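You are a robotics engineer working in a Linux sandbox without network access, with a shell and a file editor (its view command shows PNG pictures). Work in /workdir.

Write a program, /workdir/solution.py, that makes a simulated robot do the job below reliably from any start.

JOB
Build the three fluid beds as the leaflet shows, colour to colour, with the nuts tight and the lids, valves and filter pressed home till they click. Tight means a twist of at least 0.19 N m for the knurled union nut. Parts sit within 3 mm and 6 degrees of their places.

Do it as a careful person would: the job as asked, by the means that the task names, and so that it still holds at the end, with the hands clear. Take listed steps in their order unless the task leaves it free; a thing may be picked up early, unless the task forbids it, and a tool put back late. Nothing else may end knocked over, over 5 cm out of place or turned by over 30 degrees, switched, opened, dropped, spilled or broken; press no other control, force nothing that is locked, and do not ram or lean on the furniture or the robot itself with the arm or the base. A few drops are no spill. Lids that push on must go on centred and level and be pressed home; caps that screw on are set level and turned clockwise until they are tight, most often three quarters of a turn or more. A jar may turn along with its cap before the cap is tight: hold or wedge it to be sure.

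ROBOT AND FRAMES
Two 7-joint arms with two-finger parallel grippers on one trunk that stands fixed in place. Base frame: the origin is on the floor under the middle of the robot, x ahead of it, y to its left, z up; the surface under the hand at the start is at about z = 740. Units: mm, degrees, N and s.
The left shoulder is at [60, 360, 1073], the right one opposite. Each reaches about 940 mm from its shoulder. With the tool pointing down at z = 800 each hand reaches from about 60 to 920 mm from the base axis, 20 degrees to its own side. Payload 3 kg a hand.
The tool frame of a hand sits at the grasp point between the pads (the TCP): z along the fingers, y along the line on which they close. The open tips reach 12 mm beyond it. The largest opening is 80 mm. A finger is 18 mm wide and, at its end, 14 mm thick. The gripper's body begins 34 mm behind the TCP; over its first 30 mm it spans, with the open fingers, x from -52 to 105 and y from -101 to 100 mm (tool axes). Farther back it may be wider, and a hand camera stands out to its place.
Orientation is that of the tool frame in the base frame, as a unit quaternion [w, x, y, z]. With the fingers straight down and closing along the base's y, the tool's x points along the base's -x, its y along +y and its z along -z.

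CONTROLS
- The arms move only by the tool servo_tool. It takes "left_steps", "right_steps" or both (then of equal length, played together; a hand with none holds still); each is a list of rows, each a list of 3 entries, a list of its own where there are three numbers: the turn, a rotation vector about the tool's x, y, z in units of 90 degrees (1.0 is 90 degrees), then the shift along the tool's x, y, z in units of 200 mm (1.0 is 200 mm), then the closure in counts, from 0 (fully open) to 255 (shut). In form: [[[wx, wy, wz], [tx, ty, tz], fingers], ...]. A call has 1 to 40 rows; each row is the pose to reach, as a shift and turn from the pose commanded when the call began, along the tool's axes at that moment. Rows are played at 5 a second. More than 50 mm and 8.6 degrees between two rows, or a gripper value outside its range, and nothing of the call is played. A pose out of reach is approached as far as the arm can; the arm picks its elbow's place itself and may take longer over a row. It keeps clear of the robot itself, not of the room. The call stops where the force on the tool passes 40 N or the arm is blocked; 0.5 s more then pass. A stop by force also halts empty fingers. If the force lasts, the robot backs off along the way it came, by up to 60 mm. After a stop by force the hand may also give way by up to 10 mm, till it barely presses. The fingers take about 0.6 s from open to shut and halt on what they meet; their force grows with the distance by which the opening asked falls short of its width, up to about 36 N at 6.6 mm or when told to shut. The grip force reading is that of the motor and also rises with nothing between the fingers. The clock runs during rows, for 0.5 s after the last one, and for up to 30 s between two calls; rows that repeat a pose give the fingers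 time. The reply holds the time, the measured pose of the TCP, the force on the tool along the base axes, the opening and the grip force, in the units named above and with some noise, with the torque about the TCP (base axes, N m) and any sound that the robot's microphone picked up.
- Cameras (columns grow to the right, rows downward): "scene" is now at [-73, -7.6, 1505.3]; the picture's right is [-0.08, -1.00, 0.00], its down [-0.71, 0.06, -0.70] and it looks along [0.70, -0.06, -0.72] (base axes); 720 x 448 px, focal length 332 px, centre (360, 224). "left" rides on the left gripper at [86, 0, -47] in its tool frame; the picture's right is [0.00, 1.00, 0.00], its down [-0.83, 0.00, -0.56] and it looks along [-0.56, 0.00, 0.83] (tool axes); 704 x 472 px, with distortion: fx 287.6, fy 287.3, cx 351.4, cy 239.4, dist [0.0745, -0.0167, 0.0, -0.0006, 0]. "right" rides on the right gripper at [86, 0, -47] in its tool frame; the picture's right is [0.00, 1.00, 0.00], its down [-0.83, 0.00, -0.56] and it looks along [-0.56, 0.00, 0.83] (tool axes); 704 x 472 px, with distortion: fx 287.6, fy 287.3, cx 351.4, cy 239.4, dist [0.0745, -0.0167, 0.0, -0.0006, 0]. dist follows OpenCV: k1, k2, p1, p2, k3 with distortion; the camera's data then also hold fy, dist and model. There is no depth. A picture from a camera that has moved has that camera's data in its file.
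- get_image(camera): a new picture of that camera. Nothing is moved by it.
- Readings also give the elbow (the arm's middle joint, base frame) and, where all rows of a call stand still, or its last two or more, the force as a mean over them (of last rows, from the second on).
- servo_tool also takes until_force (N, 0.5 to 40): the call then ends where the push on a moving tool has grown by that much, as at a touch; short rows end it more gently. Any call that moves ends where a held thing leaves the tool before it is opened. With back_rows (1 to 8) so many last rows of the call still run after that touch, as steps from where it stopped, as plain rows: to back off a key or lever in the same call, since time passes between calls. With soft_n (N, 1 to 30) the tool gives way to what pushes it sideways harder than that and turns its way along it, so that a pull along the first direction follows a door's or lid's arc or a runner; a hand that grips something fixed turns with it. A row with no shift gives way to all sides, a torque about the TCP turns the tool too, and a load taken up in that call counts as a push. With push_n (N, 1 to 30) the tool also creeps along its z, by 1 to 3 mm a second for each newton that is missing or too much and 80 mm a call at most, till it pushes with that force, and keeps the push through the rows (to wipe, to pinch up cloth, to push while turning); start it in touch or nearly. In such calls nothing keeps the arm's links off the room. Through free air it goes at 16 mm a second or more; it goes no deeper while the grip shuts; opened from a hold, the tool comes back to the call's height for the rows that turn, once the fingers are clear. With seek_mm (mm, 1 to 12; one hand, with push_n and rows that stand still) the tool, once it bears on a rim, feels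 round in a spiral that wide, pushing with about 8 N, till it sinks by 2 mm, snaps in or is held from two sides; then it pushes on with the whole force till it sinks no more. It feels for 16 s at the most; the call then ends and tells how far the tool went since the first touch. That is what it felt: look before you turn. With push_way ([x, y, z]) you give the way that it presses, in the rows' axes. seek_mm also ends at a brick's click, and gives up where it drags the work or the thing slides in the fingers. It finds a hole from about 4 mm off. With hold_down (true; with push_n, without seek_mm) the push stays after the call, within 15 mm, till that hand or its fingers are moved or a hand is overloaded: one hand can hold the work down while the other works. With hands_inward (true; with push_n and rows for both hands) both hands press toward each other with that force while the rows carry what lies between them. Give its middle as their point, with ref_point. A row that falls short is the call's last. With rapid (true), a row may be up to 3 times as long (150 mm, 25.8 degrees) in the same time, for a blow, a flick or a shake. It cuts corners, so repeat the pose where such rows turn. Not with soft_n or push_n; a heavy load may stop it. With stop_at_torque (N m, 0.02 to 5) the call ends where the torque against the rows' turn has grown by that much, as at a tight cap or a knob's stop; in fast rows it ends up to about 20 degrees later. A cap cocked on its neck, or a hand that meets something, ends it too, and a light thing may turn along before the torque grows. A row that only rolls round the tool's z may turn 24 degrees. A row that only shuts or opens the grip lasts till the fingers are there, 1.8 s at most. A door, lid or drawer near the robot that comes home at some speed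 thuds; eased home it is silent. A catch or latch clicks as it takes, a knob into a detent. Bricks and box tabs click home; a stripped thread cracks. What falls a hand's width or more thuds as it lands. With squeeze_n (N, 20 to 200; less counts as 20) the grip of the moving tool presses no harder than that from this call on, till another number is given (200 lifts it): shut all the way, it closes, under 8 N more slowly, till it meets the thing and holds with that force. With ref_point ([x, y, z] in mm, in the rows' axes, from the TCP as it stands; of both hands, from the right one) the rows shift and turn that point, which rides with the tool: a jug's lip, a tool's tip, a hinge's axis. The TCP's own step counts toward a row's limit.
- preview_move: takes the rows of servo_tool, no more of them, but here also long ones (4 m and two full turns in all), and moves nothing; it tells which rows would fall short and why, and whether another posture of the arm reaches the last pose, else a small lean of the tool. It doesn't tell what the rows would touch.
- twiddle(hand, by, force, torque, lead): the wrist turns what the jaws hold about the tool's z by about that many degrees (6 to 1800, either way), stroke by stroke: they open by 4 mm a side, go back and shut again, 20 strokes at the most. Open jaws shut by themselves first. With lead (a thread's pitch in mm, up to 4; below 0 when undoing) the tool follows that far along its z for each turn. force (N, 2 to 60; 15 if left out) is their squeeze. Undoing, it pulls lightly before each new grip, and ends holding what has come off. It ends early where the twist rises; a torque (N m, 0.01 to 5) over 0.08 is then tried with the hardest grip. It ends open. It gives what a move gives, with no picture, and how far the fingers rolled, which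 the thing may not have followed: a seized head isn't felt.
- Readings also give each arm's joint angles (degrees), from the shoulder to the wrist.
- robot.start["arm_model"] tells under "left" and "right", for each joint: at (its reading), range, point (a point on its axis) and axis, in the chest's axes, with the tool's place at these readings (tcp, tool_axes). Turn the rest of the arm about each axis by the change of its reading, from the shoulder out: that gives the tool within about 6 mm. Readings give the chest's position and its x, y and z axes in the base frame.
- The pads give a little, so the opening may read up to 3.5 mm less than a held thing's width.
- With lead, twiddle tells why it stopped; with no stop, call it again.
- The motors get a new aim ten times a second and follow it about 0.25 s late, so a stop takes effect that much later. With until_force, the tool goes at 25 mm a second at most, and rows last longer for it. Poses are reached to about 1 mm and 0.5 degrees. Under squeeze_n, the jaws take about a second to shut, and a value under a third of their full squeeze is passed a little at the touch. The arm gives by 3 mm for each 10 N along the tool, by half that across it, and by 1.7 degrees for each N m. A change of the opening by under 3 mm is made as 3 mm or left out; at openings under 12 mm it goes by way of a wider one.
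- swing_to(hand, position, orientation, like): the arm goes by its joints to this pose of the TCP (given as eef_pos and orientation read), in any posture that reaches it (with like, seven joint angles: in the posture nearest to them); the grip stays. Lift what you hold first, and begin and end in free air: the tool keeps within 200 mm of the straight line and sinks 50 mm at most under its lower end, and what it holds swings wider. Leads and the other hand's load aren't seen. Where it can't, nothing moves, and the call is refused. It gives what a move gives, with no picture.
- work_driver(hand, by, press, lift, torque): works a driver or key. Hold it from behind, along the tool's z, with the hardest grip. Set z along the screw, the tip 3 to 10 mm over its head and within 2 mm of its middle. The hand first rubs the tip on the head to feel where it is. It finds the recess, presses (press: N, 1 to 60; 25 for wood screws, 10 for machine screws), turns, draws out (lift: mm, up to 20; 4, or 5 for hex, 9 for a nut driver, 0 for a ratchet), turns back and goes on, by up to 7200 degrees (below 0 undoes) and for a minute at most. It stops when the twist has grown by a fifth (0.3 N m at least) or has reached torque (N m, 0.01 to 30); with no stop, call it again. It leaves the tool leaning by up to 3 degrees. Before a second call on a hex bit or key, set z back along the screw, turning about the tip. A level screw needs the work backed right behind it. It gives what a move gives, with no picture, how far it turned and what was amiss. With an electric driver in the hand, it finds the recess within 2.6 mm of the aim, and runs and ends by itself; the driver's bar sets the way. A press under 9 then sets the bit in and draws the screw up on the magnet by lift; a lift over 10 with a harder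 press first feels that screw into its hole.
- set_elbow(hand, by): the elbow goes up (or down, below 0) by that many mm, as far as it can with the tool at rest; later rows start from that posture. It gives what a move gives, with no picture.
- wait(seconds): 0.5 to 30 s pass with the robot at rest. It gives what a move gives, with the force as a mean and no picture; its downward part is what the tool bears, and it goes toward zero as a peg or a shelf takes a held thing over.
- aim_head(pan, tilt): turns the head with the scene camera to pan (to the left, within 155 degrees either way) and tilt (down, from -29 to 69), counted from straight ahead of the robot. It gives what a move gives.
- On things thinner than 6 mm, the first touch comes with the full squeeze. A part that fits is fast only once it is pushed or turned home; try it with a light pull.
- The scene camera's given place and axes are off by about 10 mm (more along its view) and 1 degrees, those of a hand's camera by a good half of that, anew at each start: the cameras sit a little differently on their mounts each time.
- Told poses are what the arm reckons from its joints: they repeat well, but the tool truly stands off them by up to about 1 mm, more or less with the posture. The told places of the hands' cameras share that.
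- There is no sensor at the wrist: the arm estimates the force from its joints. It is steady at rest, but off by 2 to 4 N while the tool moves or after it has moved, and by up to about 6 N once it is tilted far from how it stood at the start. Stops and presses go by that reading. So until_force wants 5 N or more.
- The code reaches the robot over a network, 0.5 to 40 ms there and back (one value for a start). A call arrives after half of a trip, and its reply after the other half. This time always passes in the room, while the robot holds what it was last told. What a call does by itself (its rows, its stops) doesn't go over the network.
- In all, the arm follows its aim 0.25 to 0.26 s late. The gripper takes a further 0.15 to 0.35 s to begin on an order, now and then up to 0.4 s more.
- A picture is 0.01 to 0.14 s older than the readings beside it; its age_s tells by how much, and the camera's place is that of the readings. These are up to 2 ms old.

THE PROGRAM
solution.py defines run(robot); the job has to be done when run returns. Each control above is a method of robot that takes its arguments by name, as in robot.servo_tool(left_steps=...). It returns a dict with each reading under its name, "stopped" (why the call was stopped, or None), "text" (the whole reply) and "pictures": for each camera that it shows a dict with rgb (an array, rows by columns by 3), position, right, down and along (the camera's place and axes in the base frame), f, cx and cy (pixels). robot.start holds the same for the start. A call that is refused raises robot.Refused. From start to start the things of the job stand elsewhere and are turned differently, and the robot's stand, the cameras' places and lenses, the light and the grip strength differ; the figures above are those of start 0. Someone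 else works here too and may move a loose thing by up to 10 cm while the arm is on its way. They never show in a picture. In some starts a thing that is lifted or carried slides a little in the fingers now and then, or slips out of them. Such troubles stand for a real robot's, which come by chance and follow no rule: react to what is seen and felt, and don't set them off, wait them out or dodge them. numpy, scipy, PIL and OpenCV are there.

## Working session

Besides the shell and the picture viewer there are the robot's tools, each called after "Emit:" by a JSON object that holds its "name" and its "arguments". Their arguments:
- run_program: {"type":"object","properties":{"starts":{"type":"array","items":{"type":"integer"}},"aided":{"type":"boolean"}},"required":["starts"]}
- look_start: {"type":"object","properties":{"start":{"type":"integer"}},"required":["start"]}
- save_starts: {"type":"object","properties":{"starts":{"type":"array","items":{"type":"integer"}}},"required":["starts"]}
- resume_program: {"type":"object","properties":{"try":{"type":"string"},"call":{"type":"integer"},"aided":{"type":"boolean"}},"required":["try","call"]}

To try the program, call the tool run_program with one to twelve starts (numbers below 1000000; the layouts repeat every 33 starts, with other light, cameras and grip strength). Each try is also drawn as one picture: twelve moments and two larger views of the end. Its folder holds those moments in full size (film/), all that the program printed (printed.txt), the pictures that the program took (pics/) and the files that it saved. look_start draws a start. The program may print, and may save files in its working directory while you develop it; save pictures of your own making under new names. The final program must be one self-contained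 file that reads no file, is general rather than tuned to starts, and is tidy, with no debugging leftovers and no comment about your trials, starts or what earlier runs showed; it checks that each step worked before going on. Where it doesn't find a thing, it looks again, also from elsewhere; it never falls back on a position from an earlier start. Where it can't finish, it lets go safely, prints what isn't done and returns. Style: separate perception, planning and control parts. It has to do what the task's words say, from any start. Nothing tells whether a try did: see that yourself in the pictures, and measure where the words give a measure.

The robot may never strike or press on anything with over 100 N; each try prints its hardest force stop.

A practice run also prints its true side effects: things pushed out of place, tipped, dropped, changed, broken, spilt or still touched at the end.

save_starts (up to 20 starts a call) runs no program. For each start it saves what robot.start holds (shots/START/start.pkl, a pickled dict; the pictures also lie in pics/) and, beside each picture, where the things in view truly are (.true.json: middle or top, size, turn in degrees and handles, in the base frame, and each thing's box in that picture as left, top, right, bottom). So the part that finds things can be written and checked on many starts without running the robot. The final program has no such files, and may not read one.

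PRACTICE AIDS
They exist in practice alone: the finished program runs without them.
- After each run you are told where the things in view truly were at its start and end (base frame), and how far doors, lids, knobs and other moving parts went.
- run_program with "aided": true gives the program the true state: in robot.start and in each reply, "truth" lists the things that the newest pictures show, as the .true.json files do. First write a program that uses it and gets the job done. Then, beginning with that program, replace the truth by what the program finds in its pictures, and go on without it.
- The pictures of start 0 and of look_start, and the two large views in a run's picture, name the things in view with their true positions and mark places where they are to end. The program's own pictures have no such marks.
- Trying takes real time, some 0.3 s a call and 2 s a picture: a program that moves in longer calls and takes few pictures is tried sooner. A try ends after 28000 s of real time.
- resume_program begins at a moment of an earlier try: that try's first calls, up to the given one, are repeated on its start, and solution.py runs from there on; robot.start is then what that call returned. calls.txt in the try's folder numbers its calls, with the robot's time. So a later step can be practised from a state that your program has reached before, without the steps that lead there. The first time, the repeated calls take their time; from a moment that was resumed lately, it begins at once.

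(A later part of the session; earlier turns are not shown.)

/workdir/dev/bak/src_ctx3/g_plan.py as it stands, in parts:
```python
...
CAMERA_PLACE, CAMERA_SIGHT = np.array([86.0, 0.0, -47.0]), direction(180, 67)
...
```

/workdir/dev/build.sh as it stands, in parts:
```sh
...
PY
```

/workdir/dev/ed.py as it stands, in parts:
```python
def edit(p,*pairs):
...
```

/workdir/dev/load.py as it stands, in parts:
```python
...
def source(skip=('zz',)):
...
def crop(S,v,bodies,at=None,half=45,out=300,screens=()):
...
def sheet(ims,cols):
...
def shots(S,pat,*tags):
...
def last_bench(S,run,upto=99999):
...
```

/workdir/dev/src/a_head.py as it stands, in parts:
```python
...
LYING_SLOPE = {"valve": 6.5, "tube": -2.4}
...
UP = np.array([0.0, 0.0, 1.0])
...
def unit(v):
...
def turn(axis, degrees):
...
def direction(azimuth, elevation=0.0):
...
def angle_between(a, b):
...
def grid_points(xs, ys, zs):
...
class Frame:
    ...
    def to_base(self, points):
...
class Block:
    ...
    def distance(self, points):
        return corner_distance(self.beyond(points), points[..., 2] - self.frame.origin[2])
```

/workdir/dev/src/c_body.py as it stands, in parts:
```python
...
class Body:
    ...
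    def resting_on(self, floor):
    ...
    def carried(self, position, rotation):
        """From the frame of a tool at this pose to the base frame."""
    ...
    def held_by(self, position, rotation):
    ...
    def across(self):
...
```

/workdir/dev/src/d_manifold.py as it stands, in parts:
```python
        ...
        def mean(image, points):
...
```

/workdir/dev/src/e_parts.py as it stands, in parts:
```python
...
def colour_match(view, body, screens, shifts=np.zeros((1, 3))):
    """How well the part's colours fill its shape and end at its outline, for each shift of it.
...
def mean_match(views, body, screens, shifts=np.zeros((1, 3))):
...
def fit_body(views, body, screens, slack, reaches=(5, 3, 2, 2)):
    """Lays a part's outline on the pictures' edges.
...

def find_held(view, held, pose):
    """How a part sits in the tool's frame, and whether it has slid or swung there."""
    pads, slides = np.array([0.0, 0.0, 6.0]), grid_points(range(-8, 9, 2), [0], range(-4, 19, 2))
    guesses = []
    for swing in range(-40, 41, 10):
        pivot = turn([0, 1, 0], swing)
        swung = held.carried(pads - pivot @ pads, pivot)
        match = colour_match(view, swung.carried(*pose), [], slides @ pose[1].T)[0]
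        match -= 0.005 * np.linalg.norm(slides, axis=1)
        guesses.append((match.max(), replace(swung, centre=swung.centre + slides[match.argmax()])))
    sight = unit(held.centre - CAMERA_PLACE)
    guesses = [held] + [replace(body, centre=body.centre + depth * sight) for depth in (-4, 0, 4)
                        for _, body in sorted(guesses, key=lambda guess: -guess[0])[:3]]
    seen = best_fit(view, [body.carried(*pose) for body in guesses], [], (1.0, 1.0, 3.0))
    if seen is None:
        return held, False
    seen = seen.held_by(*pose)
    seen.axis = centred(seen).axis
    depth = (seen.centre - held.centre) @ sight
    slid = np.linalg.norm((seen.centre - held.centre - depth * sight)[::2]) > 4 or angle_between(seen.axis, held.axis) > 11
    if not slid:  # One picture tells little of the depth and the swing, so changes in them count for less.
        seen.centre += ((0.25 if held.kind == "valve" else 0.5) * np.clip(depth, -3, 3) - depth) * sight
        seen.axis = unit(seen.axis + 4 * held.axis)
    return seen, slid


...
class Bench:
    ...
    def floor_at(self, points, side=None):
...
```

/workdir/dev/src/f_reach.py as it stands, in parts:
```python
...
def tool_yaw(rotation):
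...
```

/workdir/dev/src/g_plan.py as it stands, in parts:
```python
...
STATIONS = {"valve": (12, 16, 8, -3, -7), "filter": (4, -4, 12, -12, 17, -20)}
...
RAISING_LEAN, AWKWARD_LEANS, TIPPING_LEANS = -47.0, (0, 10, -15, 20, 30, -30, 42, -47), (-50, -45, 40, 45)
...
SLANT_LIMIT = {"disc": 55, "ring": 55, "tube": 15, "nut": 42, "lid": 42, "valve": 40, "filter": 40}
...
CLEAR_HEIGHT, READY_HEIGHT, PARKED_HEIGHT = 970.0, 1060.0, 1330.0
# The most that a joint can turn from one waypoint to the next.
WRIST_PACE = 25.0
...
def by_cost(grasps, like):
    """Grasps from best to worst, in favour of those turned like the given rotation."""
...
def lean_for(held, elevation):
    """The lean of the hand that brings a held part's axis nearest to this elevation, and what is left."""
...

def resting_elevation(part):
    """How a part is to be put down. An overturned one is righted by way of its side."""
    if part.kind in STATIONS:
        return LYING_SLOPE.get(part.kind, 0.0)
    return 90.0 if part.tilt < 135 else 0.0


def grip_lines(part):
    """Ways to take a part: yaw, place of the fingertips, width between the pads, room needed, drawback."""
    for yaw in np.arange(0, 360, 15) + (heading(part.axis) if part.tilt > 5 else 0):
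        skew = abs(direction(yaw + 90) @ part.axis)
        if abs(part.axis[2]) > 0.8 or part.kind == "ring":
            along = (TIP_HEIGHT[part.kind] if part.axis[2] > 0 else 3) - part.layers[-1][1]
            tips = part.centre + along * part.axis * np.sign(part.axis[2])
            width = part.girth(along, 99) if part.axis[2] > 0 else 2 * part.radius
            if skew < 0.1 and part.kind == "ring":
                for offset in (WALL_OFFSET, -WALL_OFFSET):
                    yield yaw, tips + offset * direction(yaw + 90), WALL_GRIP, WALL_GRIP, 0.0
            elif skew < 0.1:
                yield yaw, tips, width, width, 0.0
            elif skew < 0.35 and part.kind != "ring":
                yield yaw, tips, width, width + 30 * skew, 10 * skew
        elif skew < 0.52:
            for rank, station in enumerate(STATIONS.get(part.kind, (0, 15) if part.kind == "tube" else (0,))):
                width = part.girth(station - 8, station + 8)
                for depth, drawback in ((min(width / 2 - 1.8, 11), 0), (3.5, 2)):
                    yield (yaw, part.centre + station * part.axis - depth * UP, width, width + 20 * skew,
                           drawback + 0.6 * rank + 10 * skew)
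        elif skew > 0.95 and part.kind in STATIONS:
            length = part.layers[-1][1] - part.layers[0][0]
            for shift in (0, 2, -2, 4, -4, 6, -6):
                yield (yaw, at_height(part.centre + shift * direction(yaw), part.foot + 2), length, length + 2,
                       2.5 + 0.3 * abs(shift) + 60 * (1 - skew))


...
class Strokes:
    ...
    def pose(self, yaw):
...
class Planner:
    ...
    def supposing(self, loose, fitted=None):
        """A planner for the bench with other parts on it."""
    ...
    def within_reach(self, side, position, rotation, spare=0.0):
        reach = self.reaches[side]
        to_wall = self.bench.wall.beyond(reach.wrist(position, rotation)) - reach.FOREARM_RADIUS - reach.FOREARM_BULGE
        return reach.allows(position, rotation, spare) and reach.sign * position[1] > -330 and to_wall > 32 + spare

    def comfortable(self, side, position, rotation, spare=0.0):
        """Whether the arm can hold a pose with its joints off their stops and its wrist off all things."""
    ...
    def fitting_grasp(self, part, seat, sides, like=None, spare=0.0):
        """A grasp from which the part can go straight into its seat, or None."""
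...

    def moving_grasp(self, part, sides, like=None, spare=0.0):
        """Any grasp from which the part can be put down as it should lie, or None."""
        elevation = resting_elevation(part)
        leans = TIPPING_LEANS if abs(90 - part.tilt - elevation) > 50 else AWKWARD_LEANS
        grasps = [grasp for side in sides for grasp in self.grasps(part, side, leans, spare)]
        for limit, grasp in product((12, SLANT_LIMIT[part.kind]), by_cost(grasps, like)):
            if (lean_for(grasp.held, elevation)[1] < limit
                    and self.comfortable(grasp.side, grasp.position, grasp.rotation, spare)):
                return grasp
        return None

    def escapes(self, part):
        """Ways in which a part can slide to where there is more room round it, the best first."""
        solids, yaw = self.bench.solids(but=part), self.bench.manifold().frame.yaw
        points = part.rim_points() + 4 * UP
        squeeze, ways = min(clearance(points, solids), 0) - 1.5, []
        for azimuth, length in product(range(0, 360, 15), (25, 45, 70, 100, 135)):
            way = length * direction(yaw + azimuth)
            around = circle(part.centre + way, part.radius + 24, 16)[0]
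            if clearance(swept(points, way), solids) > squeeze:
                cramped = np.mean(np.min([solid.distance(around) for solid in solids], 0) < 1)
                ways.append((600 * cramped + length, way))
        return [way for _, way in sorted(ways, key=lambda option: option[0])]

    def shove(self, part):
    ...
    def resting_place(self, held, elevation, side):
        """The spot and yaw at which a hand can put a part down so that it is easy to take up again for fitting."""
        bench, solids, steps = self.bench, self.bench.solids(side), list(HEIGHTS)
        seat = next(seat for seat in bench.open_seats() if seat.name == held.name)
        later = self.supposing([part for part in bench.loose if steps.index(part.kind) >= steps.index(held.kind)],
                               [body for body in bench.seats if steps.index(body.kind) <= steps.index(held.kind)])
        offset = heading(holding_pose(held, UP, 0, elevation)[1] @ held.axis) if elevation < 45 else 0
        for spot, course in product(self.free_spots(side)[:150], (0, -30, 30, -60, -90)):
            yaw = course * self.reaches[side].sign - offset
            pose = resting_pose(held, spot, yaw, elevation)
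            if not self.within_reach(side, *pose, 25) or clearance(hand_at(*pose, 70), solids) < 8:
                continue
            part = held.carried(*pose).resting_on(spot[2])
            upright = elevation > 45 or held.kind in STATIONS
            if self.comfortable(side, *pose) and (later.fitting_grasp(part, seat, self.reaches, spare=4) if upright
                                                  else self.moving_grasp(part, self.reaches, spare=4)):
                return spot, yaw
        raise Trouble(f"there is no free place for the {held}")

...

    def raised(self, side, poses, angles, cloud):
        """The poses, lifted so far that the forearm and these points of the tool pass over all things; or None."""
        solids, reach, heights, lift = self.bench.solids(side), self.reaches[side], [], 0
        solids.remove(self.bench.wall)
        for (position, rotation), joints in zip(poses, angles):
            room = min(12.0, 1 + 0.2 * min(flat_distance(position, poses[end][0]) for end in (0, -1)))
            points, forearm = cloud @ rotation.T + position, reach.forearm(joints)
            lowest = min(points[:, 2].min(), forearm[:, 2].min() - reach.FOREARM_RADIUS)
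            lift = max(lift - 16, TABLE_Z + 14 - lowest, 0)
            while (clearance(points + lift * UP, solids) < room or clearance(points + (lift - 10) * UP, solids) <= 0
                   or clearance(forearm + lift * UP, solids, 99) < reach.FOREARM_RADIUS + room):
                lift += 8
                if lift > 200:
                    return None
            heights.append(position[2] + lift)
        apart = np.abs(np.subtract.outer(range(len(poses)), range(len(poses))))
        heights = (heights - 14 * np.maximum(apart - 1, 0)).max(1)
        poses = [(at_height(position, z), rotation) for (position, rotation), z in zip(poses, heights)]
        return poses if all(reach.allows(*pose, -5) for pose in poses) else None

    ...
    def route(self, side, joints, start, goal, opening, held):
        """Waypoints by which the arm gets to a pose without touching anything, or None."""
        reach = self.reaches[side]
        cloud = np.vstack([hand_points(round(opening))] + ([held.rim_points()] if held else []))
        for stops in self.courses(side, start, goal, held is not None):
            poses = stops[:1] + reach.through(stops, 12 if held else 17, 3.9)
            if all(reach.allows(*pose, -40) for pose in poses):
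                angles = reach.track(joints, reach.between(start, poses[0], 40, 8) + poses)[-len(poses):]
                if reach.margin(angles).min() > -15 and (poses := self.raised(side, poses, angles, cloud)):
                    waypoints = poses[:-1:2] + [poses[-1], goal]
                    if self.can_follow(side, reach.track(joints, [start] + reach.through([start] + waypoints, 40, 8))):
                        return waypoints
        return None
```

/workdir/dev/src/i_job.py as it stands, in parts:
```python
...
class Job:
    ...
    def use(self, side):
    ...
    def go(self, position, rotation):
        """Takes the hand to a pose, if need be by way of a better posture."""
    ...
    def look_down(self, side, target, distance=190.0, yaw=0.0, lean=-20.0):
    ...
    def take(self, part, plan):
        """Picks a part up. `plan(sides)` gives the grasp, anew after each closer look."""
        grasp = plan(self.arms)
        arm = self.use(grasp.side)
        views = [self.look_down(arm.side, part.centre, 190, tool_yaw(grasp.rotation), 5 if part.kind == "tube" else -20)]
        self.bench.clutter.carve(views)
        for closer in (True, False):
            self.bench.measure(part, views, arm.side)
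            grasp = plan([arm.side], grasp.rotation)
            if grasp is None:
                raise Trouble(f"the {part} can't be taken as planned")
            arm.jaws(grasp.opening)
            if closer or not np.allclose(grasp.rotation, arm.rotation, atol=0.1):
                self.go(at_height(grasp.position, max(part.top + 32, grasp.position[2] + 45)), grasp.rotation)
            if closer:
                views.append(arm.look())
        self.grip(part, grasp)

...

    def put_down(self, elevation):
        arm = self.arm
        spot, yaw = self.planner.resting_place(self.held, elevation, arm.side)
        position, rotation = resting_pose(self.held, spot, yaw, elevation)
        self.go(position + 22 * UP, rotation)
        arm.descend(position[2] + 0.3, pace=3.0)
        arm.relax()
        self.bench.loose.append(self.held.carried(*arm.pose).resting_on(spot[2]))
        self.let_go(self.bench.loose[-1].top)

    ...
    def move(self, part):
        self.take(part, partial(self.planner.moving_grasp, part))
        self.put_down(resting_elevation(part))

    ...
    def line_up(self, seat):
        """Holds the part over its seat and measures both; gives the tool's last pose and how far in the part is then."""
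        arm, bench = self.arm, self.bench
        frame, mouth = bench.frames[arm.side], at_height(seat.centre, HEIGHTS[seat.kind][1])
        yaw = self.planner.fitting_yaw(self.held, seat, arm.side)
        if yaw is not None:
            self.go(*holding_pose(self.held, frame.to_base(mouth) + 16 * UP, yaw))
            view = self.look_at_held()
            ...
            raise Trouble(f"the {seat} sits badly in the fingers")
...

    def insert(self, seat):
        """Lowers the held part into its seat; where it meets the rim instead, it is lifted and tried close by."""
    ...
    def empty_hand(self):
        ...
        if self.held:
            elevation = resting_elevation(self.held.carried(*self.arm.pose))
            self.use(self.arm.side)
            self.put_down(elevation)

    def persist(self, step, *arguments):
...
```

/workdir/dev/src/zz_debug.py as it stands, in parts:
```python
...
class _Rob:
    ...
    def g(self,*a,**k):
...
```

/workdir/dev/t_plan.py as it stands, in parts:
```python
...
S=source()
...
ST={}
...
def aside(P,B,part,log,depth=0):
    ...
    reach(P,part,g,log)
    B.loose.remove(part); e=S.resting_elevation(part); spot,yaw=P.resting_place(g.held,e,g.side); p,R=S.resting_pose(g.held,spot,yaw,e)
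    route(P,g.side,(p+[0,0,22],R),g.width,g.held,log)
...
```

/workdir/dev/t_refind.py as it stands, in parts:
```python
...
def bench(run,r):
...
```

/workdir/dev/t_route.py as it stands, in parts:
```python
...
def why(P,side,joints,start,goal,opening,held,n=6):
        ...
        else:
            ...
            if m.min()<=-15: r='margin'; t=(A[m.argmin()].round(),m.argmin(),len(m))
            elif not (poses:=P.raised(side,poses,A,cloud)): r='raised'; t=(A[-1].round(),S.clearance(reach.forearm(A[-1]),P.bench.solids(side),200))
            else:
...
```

```bash
cd /workdir/dev; head -12 t_nut.py | cut -c1-220; python - <<'EOF'
from ed import edit
edit('e_parts.py',(('''def find_held(''','''    sight = unit(held.centre - CAMERA_PLACE)'''),'''def find_held(view, held, pose):
    """How a part sits in the tool's frame, and whether it has left the pose in which it was gripped."""
    pads, slides = np.array([0.0, 0.0, 6.0]), grid_points(range(-8, 9, 2), [0], range(-4, 27, 2))
    guesses = []
    for swing in range(-60, 61, 10):
        pivot = turn([0, 1, 0], swing)
        swung = held.carried(pads - pivot @ pads, pivot)
        match = colour_match(view, swung.carried(*pose), [], slides @ (pose[1] @ pivot).T)[0]
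        match -= 0.005 * np.linalg.norm(slides, axis=1)
        guesses.append((match.max(), replace(swung, centre=swung.centre + pivot @ slides[match.argmax()])))
'''),('''        return held, False
''','''        return held, True
'''))
edit('g_plan.py',(('''def resting_elevation(part):''','''def grip_lines'''),'''def resting_elevations(part):
    """How a part may be put down: righted, by way of its side if it is overturned, or failing that as it lies."""
    lying = LYING_SLOPE.get(part.kind, 0.0)
    if part.kind in STATIONS:
        return [lying]
    if part.tilt > 135:
        return [lying, -90.0]
    return [90.0, lying] if part.kind == "tube" and part.tilt > 20 else [90.0]


'''),
(('''    def moving_grasp(self''','''    def escapes'''),'''    def moving_grasp(self, part, sides, like=None, spare=0.0, righting=False):
        """Any grasp from which the part can be put down again, or None."""
        for elevation in resting_elevations(part)[:1 if righting else None]:
            leans = TIPPING_LEANS if abs(90 - part.tilt - elevation) > 50 else AWKWARD_LEANS
            grasps = [grasp for side in sides for grasp in self.grasps(part, side, leans, spare)]
            for limit, grasp in product((12, SLANT_LIMIT[part.kind]), by_cost(grasps, like)):
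                if (lean_for(grasp.held, elevation)[1] < limit - 1
                        and self.comfortable(grasp.side, grasp.position, grasp.rotation, spare)):
                    return grasp
        return None

'''),
('''        """Ways in which a part can slide to where there is more room round it, the best first."""''','''        """Ways in which a part can slide to where a hand can take it, the best first."""'''),
('''        return [way for _, way in sorted(ways, key=lambda option: option[0])]
''','''        without = self.supposing([other for other in self.bench.loose if other is not part])
        for _, way in sorted(ways, key=lambda option: option[0]):
            moved = replace(part, centre=part.centre + way)
            if without.moving_grasp(moved.resting_on(self.bench.floor_at(moved.centre)), self.reaches, spare=1):
                yield way
'''),
('''            upright = elevation > 45 or held.kind in STATIONS
            if self.comfortable(side, *pose) and (later.fitting_grasp(part, seat, self.reaches, spare=4) if upright
                                                  else self.moving_grasp(part, self.reaches, spare=4)):
''','''            if self.comfortable(side, *pose) and (
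                    later.fitting_grasp(part, seat, self.reaches, spare=4) if elevation > 45 or held.kind in STATIONS
                    else self.moving_grasp(part, self.reaches, spare=4, righting=True)):
'''),
('''    def raised(self, side, poses, angles, cloud):
        """The poses, lifted so far that the forearm and these points of the tool pass over all things; or None."""
''','''    def raised(self, side, poses, angles, cloud, sag):
        """The poses, lifted so that the forearm and these points of the tool, which may sag, clear all; or None."""
'''),
('''TABLE_Z + 14 - lowest, 0)''','''TABLE_Z + 4 + sag - lowest, 0)'''),
('''(lift - 10) * UP''','''(lift - sag) * UP'''),
('''self.raised(side, poses, angles, cloud)):''','''self.raised(side, poses, angles, cloud, sag)):'''),
('''        reach = self.reaches[side]
        cloud =''','''        reach, sag = self.reaches[side], SLIDE_ROOM if held else 10.0
        cloud ='''),
('''# The most that a joint''','''# The room left under a carried part, in case it slides down in the fingers.
SLIDE_ROOM = 22.0
# The most that a joint'''))
edit('i_job.py',('''    def put_down(self, elevation):
        arm = self.arm
''','''    def put_down(self):
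        arm, limit = self.arm, SLANT_LIMIT[self.held.kind]
        elevation = min(resting_elevations(self.held.carried(*arm.pose)),
                        key=lambda elevation: max(lean_for(self.held, elevation)[1], limit))
'''),
('''self.go(position + 22 * UP, rotation)''','''self.go(position + (SLIDE_ROOM + 5) * UP, rotation)'''),
('''        self.put_down(resting_elevation(part))''','''        self.put_down()'''),
('''frame.to_base(mouth) + 16 * UP, yaw))''','''frame.to_base(mouth) + (SLIDE_ROOM + 1) * UP, yaw))'''),
('''            elevation = resting_elevation(self.held.carried(*self.arm.pose))
            self.use(self.arm.side)
            self.put_down(elevation)
''','''            self.put_down()
'''))
s=open('t_plan.py').read().replace("e=S.resting_elevation(part)","e=min(S.resting_elevations(part),key=lambda e:max(S.lean_for(g.held,e)[1],S.SLANT_LIMIT[part.kind]))").replace("[1]+16","[1]+23"); open('t_plan.py','w').write(s)
s=open('t_route.py').read().replace("A,cloud)","A,cloud,22 if held else 10)"); open('t_route.py','w').write(s)
EOF
cat > /tmp/t4.py <<'EOF'
import sys; sys.path.insert(0,'/workdir/dev')
from t_plan import *
for c in (298,379):
    B,P,_=last_bench(S,'032_start15',c); P=S.Planner(B,RE); log=[]; t0=time.time(); ST.clear()
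    for k in range(3):
        part=[p for p in B.loose if p.name==('tube','green')][0]; print(part.centre,part.tilt)
        if part.tilt<20: break
        try: aside(P,B,part,log)
        except S.Trouble as e: print(e); break
    print(log,time.time()-t0)
EOF
timeout 280 python /tmp/t4.py; timeout 280 python t_slid.py '032_start1[15]'
```

```text
import re,glob,sys,pickle,numpy as np
for run in sorted(glob.glob(f'/workdir/runs/{sys.argv[1]}')):
    L=open(run+'/log.txt').read().split('\n'); S=[]; w=None; ends=[]
    for l in L:
        if ' tighten nut' in l: S.append([]); ends.append(l.split()[0])
        m=re.search(r' w ([\d.]+) q',l)
        if m and S:
            if 'stop_at' in l: S[-1].append(w-float(m[1]))
            w=float(m[1])
    Y={}
    for f in sorted(glob.glob(run+'/v*.pkl')):
        r=pickle.load(open(f,'rb'))
[746.86 -56.91 778.58] 89.3839329627496
[ 386.93 -135.77  762.46] 92.38393296274961
[426.93 -75.77 772.19] 0.1339329627492945
['[tube 747,-57 r l0 w40]', '[tube 387,-136 r l-45 w40]'] 2.7784335613250732
[825.24 -43.98 771.74] 114.7846956271159
[406.93 -95.77 762.54] 92.5346956271159
[426.93 -75.77 772.15] 0.03469562712716514
['[tube 825,-44 r l20 w40]', '[tube 407,-96 r l-45 w40]'] 2.9696075916290283
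032_start15/v0267.pkl green tube slid True none True [0. 0. 0.] 0.0
disc 6 [0.08 0.12 0.15 0.15 0.19 0.3 ]
ring 6 [0.05 0.08 0.27 0.55 0.72 0.75]
tube 5 [-1.    0.06  0.08  0.09  0.58]
nut 3 [0.2  0.3  0.32]
lid 3 [0.23 0.39 0.4 ]
valve 3 [0.82 0.86 1.45]
filter 1 [1.33]
```

```bash
cd /workdir/dev; cat > /tmp/t5.py <<'EOF'
import sys; sys.path.insert(0,'/workdir/dev')
from load import *
S=source()
r=[r for r in shots(S,'032_start15','line_up') if r['n']==267][0]; v=r['view']; p,R,w=r['tool']; h=r['held']
T=S.replace(h,centre=np.array([652.5,-21,828.]),axis=S.direction(180,49))
print(T.held_by(p,R).centre,S.colour_match(v,T,[],np.zeros((1,3))))
b,c,m=S.fit_body([v],T,[],(1,1,3),(8,6,4,3,2,2)); print(b.centre,b.tilt,np.mean((c>0)&(m<1)),S.mean_match([v],b,[]))
bf=S.best_fit; G=[]
def bf2(v,g,*a): G.extend(g); return bf(v,g,*a)
S.best_fit=bf2; S.find_held(v,h,(p,R))
for g in G[4:7]:
    b2,c,m=S.fit_body([v],g,[],(1,1,3),(8,6,4,3,2,2)); print(g.centre,g.tilt,b2.centre,np.mean((c>0)&(m<1)),S.mean_match([v],b2,[]))
sheet([crop(S,v,[b],half=70,out=400),crop(S,v,[G[4]],at=b.centre,half=70,out=400)],2)
EOF
rm -f /tmp/m.png; timeout 200 python /tmp/t5.py
```

```text
[-24.39  -4.29  33.73] (array([0.03]), 0.232421875)
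[652.72 -21.55 827.69] 39.929874151828514 0.4497816593886463 [0.02]
[637.48 -16.67 840.81] 39.77171035283929 [637.26 -17.32 840.98] 0.4375 [0.03]
[635.47 -16.67 842.15] 29.771960164952898 [635.34 -16.08 842.15] 0.4090909090909091 [0.01]
[630.37 -16.63 840.49] 9.773814553177537 [629.88 -16.85 840.44] 0.3941176470588235 [0.]
```

View /tmp/m.png

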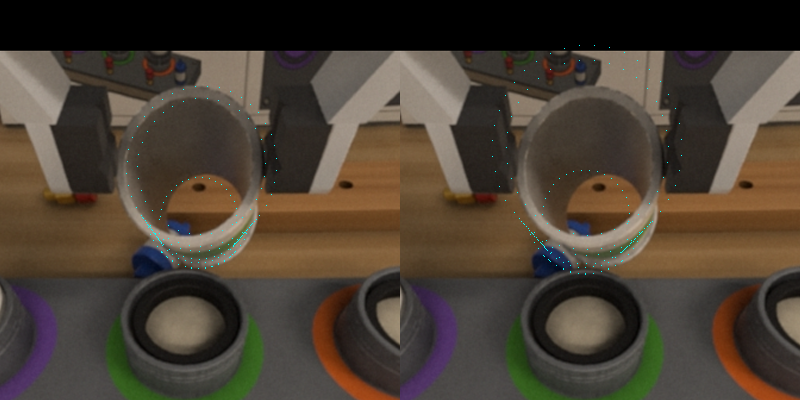

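```bash
cd /workdir/dev; cat lint.py | head -30; ./build.sh; python lint.py; grep -nE '.{121,}' src/[a-i]*.py | cut -c1-190
```

```text
# crude undefined-name / unused-name / long-line check of the final build
import ast,builtins,symtable,re
s='\n\n\n'.join(open(f'/workdir/dev/src/{f}.py').read().strip('\n') for f in open('/workdir/dev/order.txt').read().split())+'\n'
top=symtable.symtable(s,'s','exec'); G={x.get_name() for x in top.get_symbols() if x.is_assigned() or x.is_imported() or x.is_namespace()}
def walk(t):
    for x in t.get_symbols():
        if x.is_global() and x.get_name() not in G|{'self'} and not hasattr(builtins,x.get_name()): print('undefined',t.get_name(),x.get_name())
    for c in t.get_children(): walk(c)
walk(top); T=ast.parse(s)
names={n.name for n in ast.walk(T) if isinstance(n,(ast.FunctionDef,ast.ClassDef))}|G
for n in sorted(names):
    if len(re.findall(r'\b'+n+r'\b',s))<2 and n not in('run','__str__'): print('unused',n)
defs=names|{n.attr for n in ast.walk(T) if isinstance(n,ast.Attribute) and isinstance(n.ctx,ast.Store)}|{n.id for n in ast.walk(T) if isinstance(n,ast.Name) and isinstance(n.ctx,ast.Store)}
for n in ast.walk(T):
    if isinstance(n,ast.Attribute) and n.attr not in defs and re.search(r'(self|arm|bench|planner|plan|part|body|seat|held|view|grasp)$',ast.unparse(n.value)): print('attr?',n.lineno,ast.unparse(n))
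print('long lines',[i+1 for i,l in enumerate(s.split('\n')) if len(l)>120])
2443 lines
long lines [845, 1290, 2101, 2228]
src/e_parts.py:205:    slid = np.linalg.norm((seen.centre - held.centre - depth * sight)[::2]) > 4 or angle_between(seen.axis, held.axis) > 11
src/g_plan.py:48:        fingers.append(grid_points(np.linspace(-half, half, 5), side * (opening / 2 + np.linspace(inner, outer, 4)), [z]))
src/i_job.py:188:        views = [self.look_down(arm.side, part.centre, 190, tool_yaw(grasp.rotation), 5 if part.kind == "tube" else -20)]
src/i_job.py:315:        """Holds the part over its seat and measures both; gives the tool's last pose and how far in the part is then."""
```

```bash
cd /workdir/dev; python - <<'EOF'
from ed import edit
edit('e_parts.py',('''    slid = np.linalg.norm((seen.centre - held.centre - depth * sight)[::2]) > 4 or angle_between(seen.axis, held.axis) > 11
''','''    across = seen.centre - held.centre - depth * sight
    slid = np.linalg.norm(across[::2]) > 4 or angle_between(seen.axis, held.axis) > 11
'''))
edit('g_plan.py',('''        fingers.append(grid_points(np.linspace(-half, half, 5), side * (opening / 2 + np.linspace(inner, outer, 4)), [z]))
''','''        across = side * (opening / 2 + np.linspace(inner, outer, 4))
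        fingers.append(grid_points(np.linspace(-half, half, 5), across, [z]))
'''))
edit('i_job.py',('''        arm = self.use(grasp.side)
        views = [self.look_down(arm.side, part.centre, 190, tool_yaw(grasp.rotation), 5 if part.kind == "tube" else -20)]
''','''        arm, lean = self.use(grasp.side), 5 if part.kind == "tube" else -20
        views = [self.look_down(arm.side, part.centre, 190, tool_yaw(grasp.rotation), lean)]
'''),('''gives the tool's last pose and how far in the part is then."""''','''gives the tool's last pose and the part's depth then."""'''))
edit('a_head.py',('''points[..., 2] - self.frame.origin[2])
''','''points[..., 2] - self.frame.origin[2])
'''))
EOF
python lint.py; ./build.sh dbg CAP=120 MAXT=25; cp -r src bak/src_run033; timeout 400 python t_plan.py 032_start15 032_start11 | cut -c1-500
```

```text
long lines []
2573 lines
032_start15 34 dl20 dl21 dl26 rl7 rl12 rl24 tr22 tr24 tr7 nr18 nr23 nr13 Nr50:46 Nl50:11 Nl50:38 [lid 880,185 l l30 w47] ll11 [lid 643,430 l l-15 w47] ll13 ll26 [valve 769,68 l l0 w36] vl18 [valve 566,-222 r l0 w14] vr14 [valve 552,-458 r l-15 w17] vr14 [filter 702,-3 r l-15 w26] fr15
```

Emit:
{"name": "run_program", "arguments": {"starts": [15,18,19,2,39,40], "aided": true}}

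```text
start 15: the program ran to its end; ended at 2401 s after 1411 calls; force stops 0; side effects: none; picture: runs/033_start15/film.png
truly, at the start (base frame, mm): porous disc middle [476.0, 297.0, 745.0], turned -102.0 degrees; sealing ring middle [519.0, 73.0, 744.0], turned 75.0 degrees; powder tube middle [488.0, -84.0, 771.0], turned 141.0 degrees; porous disc middle [713.0, 281.0, 745.0], turned 165.0 degrees; sealing ring middle [693.0, 153.0, 744.0], turned 173.0 degrees; powder tube middle [823.0, -443.0, 771.0], turned 66.0 degrees; porous disc middle [561.0, 213.0, 745.0], turned 7.0 degrees; sealing ring middle [782.0, 146.0, 744.0], turned -62.0 degrees; powder tube middle [631.0, -229.0, 771.0], turned 120.0 degrees; knurled union nut middle [672.0, -360.0, 749.0], turned 161.0 degrees; dust lid middle [882.0, 186.0, 747.0], turned 91.0 degrees; needle valve middle [768.0, 69.0, 748.0], turned 28.0 degrees; knurled union nut middle [492.0, -169.0, 749.0], turned 91.0 degrees; dust lid middle [641.0, 430.0, 747.0], turned 52.0 degrees; needle valve middle [566.0, -221.0, 748.0], turned -178.0 degrees; knurled union nut middle [787.0, -354.0, 749.0], turned 180.0 degrees
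truly, at the end (base frame, mm): powder tube middle [627.0, 80.0, 820.0], turned 81.0 degrees; powder tube middle [626.0, -15.0, 820.0], turned 65.0 degrees; powder tube middle [626.0, -109.0, 820.0], turned 90.0 degrees; knurled union nut middle [627.0, -110.0, 792.0], turned -169.0 degrees; dust lid middle [627.0, 80.0, 847.0], turned -128.0 degrees; needle valve middle [563.0, 80.0, 777.0], turned 168.0 degrees; knurled union nut middle [627.0, 80.0, 792.0], turned 90.0 degrees; dust lid middle [626.0, -15.0, 847.0], turned 171.0 degrees; needle valve middle [563.0, -15.0, 777.0], turned 168.0 degrees; knurled union nut middle [627.0, -15.0, 792.0], turned -150.0 degrees; dust lid middle [626.0, -109.0, 847.0], turned -122.0 degrees; needle valve middle [563.0, -110.0, 777.0], turned -12.0 degrees; air filter middle [593.0, -173.0, 787.0], turned -140.0 degrees
Trying again: the left arm was stopped: stopped in row 23 (left hand): the held thing left the tool; the commanded pose is now the measured one.
Trying again: the right arm was stopped: stopped in row 4 (right hand): the held thing left the tool; the commanded pose is now the measured one.
The three fluid beds are built.
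real 2906 cpu 407

start 18: the program ran to its end; ended at 512 s after 185 calls; force stops 0; side effects: none; picture: runs/033_start18/film.png
truly, at the start (base frame, mm): porous disc middle [927.0, 379.0, 745.0], turned 37.0 degrees; sealing ring middle [618.0, 329.0, 744.0], turned -62.0 degrees; powder tube middle [475.0, -124.0, 771.0], turned 118.0 degrees; porous disc middle [806.0, 425.0, 745.0], turned -170.0 degrees; sealing ring middle [772.0, 331.0, 744.0], turned 79.0 degrees; powder tube middle [819.0, -359.0, 771.0], turned -18.0 degrees; porous disc middle [767.0, 171.0, 745.0], turned -162.0 degrees; sealing ring middle [429.0, 192.0, 744.0], turned 56.0 degrees; powder tube middle [604.0, -266.0, 771.0], turned 82.0 degrees; knurled union nut middle [706.0, -204.0, 749.0], turned 71.0 degrees; dust lid middle [687.0, 407.0, 747.0], turned 159.0 degrees; needle valve middle [653.0, 248.0, 748.0], turned 28.0 degrees; knurled union nut middle [925.0, -200.0, 749.0], turned -148.0 degrees; dust lid middle [692.0, 71.0, 747.0], turned 178.0 degrees; needle valve middle [730.0, 240.0, 748.0], turned 80.0 degrees; knurled union nut middle [518.0, -312.0, 749.0], turned -84.0 degrees
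truly, at the end (base frame, mm): porous disc middle [927.0, 379.0, 745.0], turned 37.0 degrees; sealing ring middle [618.0, 329.0, 744.0], turned -62.0 degrees; powder tube middle [475.0, -124.0, 771.0], turned 118.0 degrees; porous disc middle [627.0, 180.0, 776.0], turned -168.0 degrees; sealing ring middle [772.0, 331.0, 744.0], turned 79.0 degrees; powder tube middle [819.0, -359.0, 771.0], turned -18.0 degrees; porous disc middle [767.0, 171.0, 745.0], turned -162.0 degrees; sealing ring middle [429.0, 192.0, 744.0], turned 56.0 degrees; powder tube middle [604.0, -266.0, 771.0], turned 82.0 degrees; knurled union nut middle [706.0, -204.0, 749.0], turned 71.0 degrees; dust lid middle [687.0, 407.0, 747.0], turned 159.0 degrees; needle valve middle [653.0, 248.0, 748.0], turned 28.0 degrees; knurled union nut middle [925.0, -200.0, 749.0], turned -148.0 degrees; dust lid middle [692.0, 71.0, 747.0], turned 178.0 degrees; needle valve middle [730.0, 240.0, 748.0], turned 80.0 degrees; knurled union nut middle [518.0, -312.0, 749.0], turned -84.0 degrees
Trying again: the left arm was stopped: stopped in row 19 (left hand): the held thing left the tool; the commanded pose is now the measured one.
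Trying again: the disc had to be pushed along.
Trying again: no hand can get at the disc.
Trying again: no hand can get at the disc.
Trying again: no hand can get at the disc.
Trying again: no hand can get at the disc.
Trying again: no hand can get at the disc.
Trying again: no hand can get at the disc.
Trying again: no hand can get at the disc.
Trying again: no hand can get at the disc.
Trying again: no hand can get at the disc.
Trying again: no hand can get at the disc.
Stopped: no hand can get at the disc. Not done: fit disc (2), fit ring (3), fit purple tube (1), fit green tube (1), fit orange tube (1), fit nut (3), fit purple lid (1), fit green lid (1), fit orange lid (1), fit valve (3), fit filter (1).
real 673 cpu 171

start 19: the program ran to its end; ended at 2091 s after 1271 calls; force stops 0; side effects: none; picture: runs/033_start19/film.png
truly, at the start (base frame, mm): porous disc middle [397.0, 213.0, 745.0], turned -174.0 degrees; sealing ring middle [759.0, 431.0, 744.0], turned 164.0 degrees; powder tube middle [777.0, -218.0, 771.0], turned -118.0 degrees; porous disc middle [664.0, 449.0, 745.0], turned 89.0 degrees; sealing ring middle [488.0, 146.0, 744.0], turned -71.0 degrees; powder tube middle [630.0, -196.0, 771.0], turned -147.0 degrees; porous disc middle [796.0, 265.0, 745.0], turned -167.0 degrees; sealing ring middle [916.0, 290.0, 744.0], turned -28.0 degrees; powder tube middle [461.0, -114.0, 771.0], turned 142.0 degrees; knurled union nut middle [497.0, 37.0, 749.0], turned -8.0 degrees; dust lid middle [542.0, 227.0, 747.0], turned -3.0 degrees; needle valve middle [434.0, -19.0, 748.0], turned -101.0 degrees; knurled union nut middle [583.0, -340.0, 749.0], turned 82.0 degrees; dust lid middle [594.0, 331.0, 747.0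], turned -94.0 degrees; needle valve middle [649.0, 330.0, 748.0], turned -134.0 degrees; knurled union nut middle [370.0, -205.0, 749.0], turned 111.0 degrees
truly, at the end (base frame, mm): powder tube middle [627.0, 130.0, 820.0], turned -147.0 degrees; powder tube middle [626.0, 34.0, 820.0], turned -177.0 degrees; powder tube middle [626.0, -60.0, 820.0], turned 98.0 degrees; knurled union nut middle [627.0, 130.0, 792.0], turned -21.0 degrees; dust lid middle [627.0, 130.0, 847.0], turned 27.0 degrees; needle valve middle [563.0, 35.0, 777.0], turned 180.0 degrees; knurled union nut middle [627.0, -60.0, 792.0], turned 112.0 degrees; dust lid middle [626.0, 34.0, 847.0], turned -64.0 degrees; needle valve middle [563.0, 130.0, 777.0], turned 170.0 degrees; knurled union nut middle [627.0, 35.0, 792.0], turned 141.0 degrees; dust lid middle [626.0, -60.0, 847.0], turned -148.0 degrees; needle valve middle [563.0, -60.0, 777.0], turned 168.0 degrees; air filter middle [593.0, -123.0, 787.0], turned -176.0 degrees
The three fluid beds are built.
real 2653 cpu 420

start 2: the program ran to its end; ended at 2384 s after 1436 calls; force stops 0; side effects: none; picture: runs/033_start2/film.png
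truly, at the start (base frame, mm): porous disc middle [842.0, 372.0, 745.0], turned -105.0 degrees; sealing ring middle [392.0, 308.0, 744.0], turned 91.0 degrees; powder tube middle [483.0, -350.0, 771.0], turned -178.0 degrees; porous disc middle [415.0, 181.0, 745.0], turned -66.0 degrees; sealing ring middle [657.0, 266.0, 744.0], turned 11.0 degrees; powder tube middle [876.0, -246.0, 771.0], turned 124.0 degrees; porous disc middle [652.0, 359.0, 745.0], turned -64.0 degrees; sealing ring middle [744.0, 315.0, 744.0], turned 41.0 degrees; powder tube middle [420.0, -10.0, 771.0], turned -147.0 degrees; knurled union nut middle [659.0, -164.0, 749.0], turned -5.0 degrees; dust lid middle [770.0, 149.0, 747.0], turned -72.0 degrees; needle valve middle [742.0, 269.0, 748.0], turned -99.0 degrees; knurled union nut middle [626.0, -262.0, 749.0], turned -139.0 degrees; dust lid middle [815.0, 250.0, 747.0], turned -88.0 degrees; needle valve middle [731.0, -190.0, 748.0], turned -85.0 degrees; knurled union nut middle [751.0, -263.0, 749.0], turned -172.0 degrees
truly, at the end (base frame, mm): powder tube middle [627.0, 180.0, 820.0], turned 168.0 degrees; powder tube middle [627.0, 85.0, 820.0], turned 5.0 degrees; powder tube middle [627.0, -10.0, 820.0], turned 152.0 degrees; knurled union nut middle [627.0, 180.0, 792.0], turned -10.0 degrees; dust lid middle [627.0, 180.0, 847.0], turned -42.0 degrees; needle valve middle [563.0, 180.0, 777.0], turned -49.0 degrees; knurled union nut middle [627.0, 85.0, 792.0], turned -137.0 degrees; dust lid middle [627.0, 85.0, 847.0], turned -98.0 degrees; needle valve middle [564.0, 85.0, 777.0], turned -167.0 degrees; knurled union nut middle [627.0, -10.0, 792.0], turned -156.0 degrees; dust lid middle [627.0, -10.0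, 847.0], turned -124.0 degrees; needle valve middle [563.0, -10.0, 777.0], turned 166.0 degrees; air filter middle [593.0, -73.0, 787.0], turned 157.0 degrees
Trying again: the right arm was stopped: stopped in row 9 (right hand): the held thing left the tool; the commanded pose is now the measured one.
Trying again: the filter is no longer where it was.
The three fluid beds are built.
real 2900 cpu 429

start 39: the program ran to its end; ended at 2063 s after 1213 calls; force stops 0; side effects: none; picture: runs/033_start39/film.png
truly, at the start (base frame, mm): porous disc middle [515.0, 97.0, 745.0], turned -138.0 degrees; sealing ring middle [411.0, 113.0, 744.0], turned -13.0 degrees; powder tube middle [761.0, -228.0, 771.0], turned -17.0 degrees; porous disc middle [641.0, 466.0, 745.0], turned -92.0 degrees; sealing ring middle [840.0, 324.0, 744.0], turned 10.0 degrees; powder tube middle [559.0, -237.0, 771.0], turned -170.0 degrees; porous disc middle [477.0, 345.0, 745.0], turned 178.0 degrees; sealing ring middle [723.0, 246.0, 744.0], turned -3.0 degrees; powder tube middle [469.0, -101.0, 771.0], turned 1.0 degrees; knurled union nut middle [468.0, -375.0, 749.0], turned 138.0 degrees; dust lid middle [695.0, 150.0, 747.0], turned 42.0 degrees; needle valve middle [365.0, 46.0, 748.0], turned -152.0 degrees; knurled union nut middle [448.0, -16.0, 749.0], turned 47.0 degrees; dust lid middle [602.0, 309.0, 747.0], turned -67.0 degrees; needle valve middle [680.0, -146.0, 748.0], turned 175.0 degrees; knurled union nut middle [764.0, -398.0, 749.0], turned -138.0 degrees
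truly, at the end (base frame, mm): powder tube middle [627.0, 130.0, 820.0], turned -41.0 degrees; powder tube middle [627.0, 36.0, 820.0], turned 160.0 degrees; powder tube middle [627.0, -60.0, 820.0], turned -43.0 degrees; knurled union nut middle [627.0, 35.0, 792.0], turned 169.0 degrees; dust lid middle [627.0, 130.0, 847.0], turned 56.0 degrees; needle valve middle [563.0, 130.0, 777.0], turned -99.0 degrees; knurled union nut middle [627.0, 130.0, 792.0], turned 31.0 degrees; dust lid middle [627.0, 36.0, 847.0], turned -38.0 degrees; needle valve middle [563.0, 35.0, 777.0], turned -168.0 degrees; knurled union nut middle [627.0, -60.0, 792.0], turned -108.0 degrees; dust lid middle [627.0, -60.0, 847.0], turned -44.0 degrees; needle valve middle [563.0, -60.0, 777.0], turned -166.0 degrees; air filter middle [593.0, -123.0, 787.0], turned -110.0 degrees
The three fluid beds are built.
real 2713 cpu 421

start 40: the program ran to its end; ended at 1013 s after 514 calls; force stops 0; side effects: none; picture: runs/033_start40/film.png
truly, at the start (base frame, mm): porous disc middle [692.0, 398.0, 745.0], turned 123.0 degrees; sealing ring middle [565.0, 339.0, 744.0], turned 69.0 degrees; powder tube middle [783.0, -365.0, 771.0], turned -88.0 degrees; porous disc middle [433.0, 237.0, 745.0], turned 135.0 degrees; sealing ring middle [676.0, 185.0, 744.0], turned -81.0 degrees; powder tube middle [469.0, -421.0, 771.0], turned -5.0 degrees; porous disc middle [504.0, 156.0, 745.0], turned 104.0 degrees; sealing ring middle [874.0, 238.0, 744.0], turned 142.0 degrees; powder tube middle [410.0, -127.0, 771.0], turned 179.0 degrees; knurled union nut middle [466.0, -239.0, 749.0], turned -112.0 degrees; dust lid middle [742.0, 269.0, 747.0], turned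 -95.0 degrees; needle valve middle [588.0, 148.0, 748.0], turned 14.0 degrees; knurled union nut middle [677.0, -444.0, 749.0], turned 81.0 degrees; dust lid middle [881.0, 316.0, 747.0], turned 110.0 degrees; needle valve middle [763.0, -268.0, 748.0], turned 104.0 degrees; knurled union nut middle [655.0, -227.0, 749.0], turned -145.0 degrees
truly, at the end (base frame, mm): sealing ring middle [627.0, 80.0, 785.0], turned 59.0 degrees; powder tube middle [719.0, 169.0, 776.0], turned -11.0 degrees; porous disc middle [628.0, 80.0, 776.0], turned 154.0 degrees; powder tube middle [627.0, -14.0, 820.0], turned -79.0 degrees; powder tube middle [628.0, -110.0, 820.0], turned 119.0 degrees; knurled union nut middle [466.0, -239.0, 749.0], turned -112.0 degrees; dust lid middle [742.0, 269.0, 747.0], turned -95.0 degrees; needle valve middle [588.0, 148.0, 748.0], turned 14.0 degrees; knurled union nut middle [677.0, -444.0, 749.0], turned 81.0 degrees; dust lid middle [881.0, 316.0, 747.0], turned 110.0 degrees; needle valve middle [763.0, -268.0, 748.0], turned 104.0 degrees; knurled union nut middle [718.0, 153.0, 749.0], turned -23.0 degrees; dust lid middle [802.0, 159.0, 747.0], turned -106.0 degrees; air filter middle [585.0, -361.0, 753.0], turned 6.0 degrees
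Trying again: the green tube has slid in the fingers.
Trying again: the nut is not in its seat.
Trying again: the right arm was stopped: out of reach.
Trying again: the right arm was stopped: out of reach.
Trying again: the right arm was stopped: out of reach.
Trying again: the nut is no longer where it was.
Trying again: the nut is no longer where it was.
Trying again: the nut is no longer where it was.
Trying again: the nut is no longer where it was.
Trying again: the nut is no longer where it was.
Trying again: the nut is no longer where it was.
Trying again: the nut is no longer where it was.
Stopped: the nut is no longer where it was. Not done: fit nut (3), fit purple lid (1), fit green lid (1), fit orange lid (1), fit valve (3), fit filter (1).
real 1742 cpu 518
```

```bash
cd /workdir; ls; ls dev dev/src; wc -l dev/src/*.py; ls runs | tail -20
```

```text
dev
lst.py
pics
runs
shots
solution.py
start0
dev:
__pycache__
ba0.py
bak
base0.py
build.sh
cam0.py
ed.py
kin0.py
lg.sh
lint.py
load.py
lost.pkl
meas.py
mont.py
order.txt
par2.pkl
raw.sh
src
summ.sh
survey_run.py
t_bench.py
t_check.py
t_det.py
t_dims.py
t_elbow.py
t_fore.py
t_held.py
t_lean.py
t_lost.py
t_meas.py
t_merit.py
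t_nut.py
t_pics.py
t_plan.py
t_pres.py
t_refind.py
t_resid.py
t_route.py
t_seat.py
t_shove.py
t_show.py
t_slid.py
t_survey.py
t_why.py
tw.sh
x_drop.py
x_lean.py
x_nonuts.py
x_recheck.py
x_ring.py
x_seek.py

dev/src:
a_head.py
b2_colour.py
b_view.py
c_body.py
d_manifold.py
e_parts.py
f_reach.py
g_plan.py
h_arm.py
i_job.py
zz_debug.py
   147 dev/src/a_head.py
    52 dev/src/b2_colour.py
   121 dev/src/b_view.py
   137 dev/src/c_body.py
   180 dev/src/d_manifold.py
   470 dev/src/e_parts.py
   131 dev/src/f_reach.py
   519 dev/src/g_plan.py
   149 dev/src/h_arm.py
   530 dev/src/i_job.py
   121 dev/src/zz_debug.py
  2557 total
028_start9
029_start0
029_start1
029_start10
029_start9
030_start9
031_start14
031_start15
032_start11
032_start13
032_start14
032_start15
032_start16
032_start17
033_start15
033_start18
033_start19
033_start2
033_start39
033_start40
```

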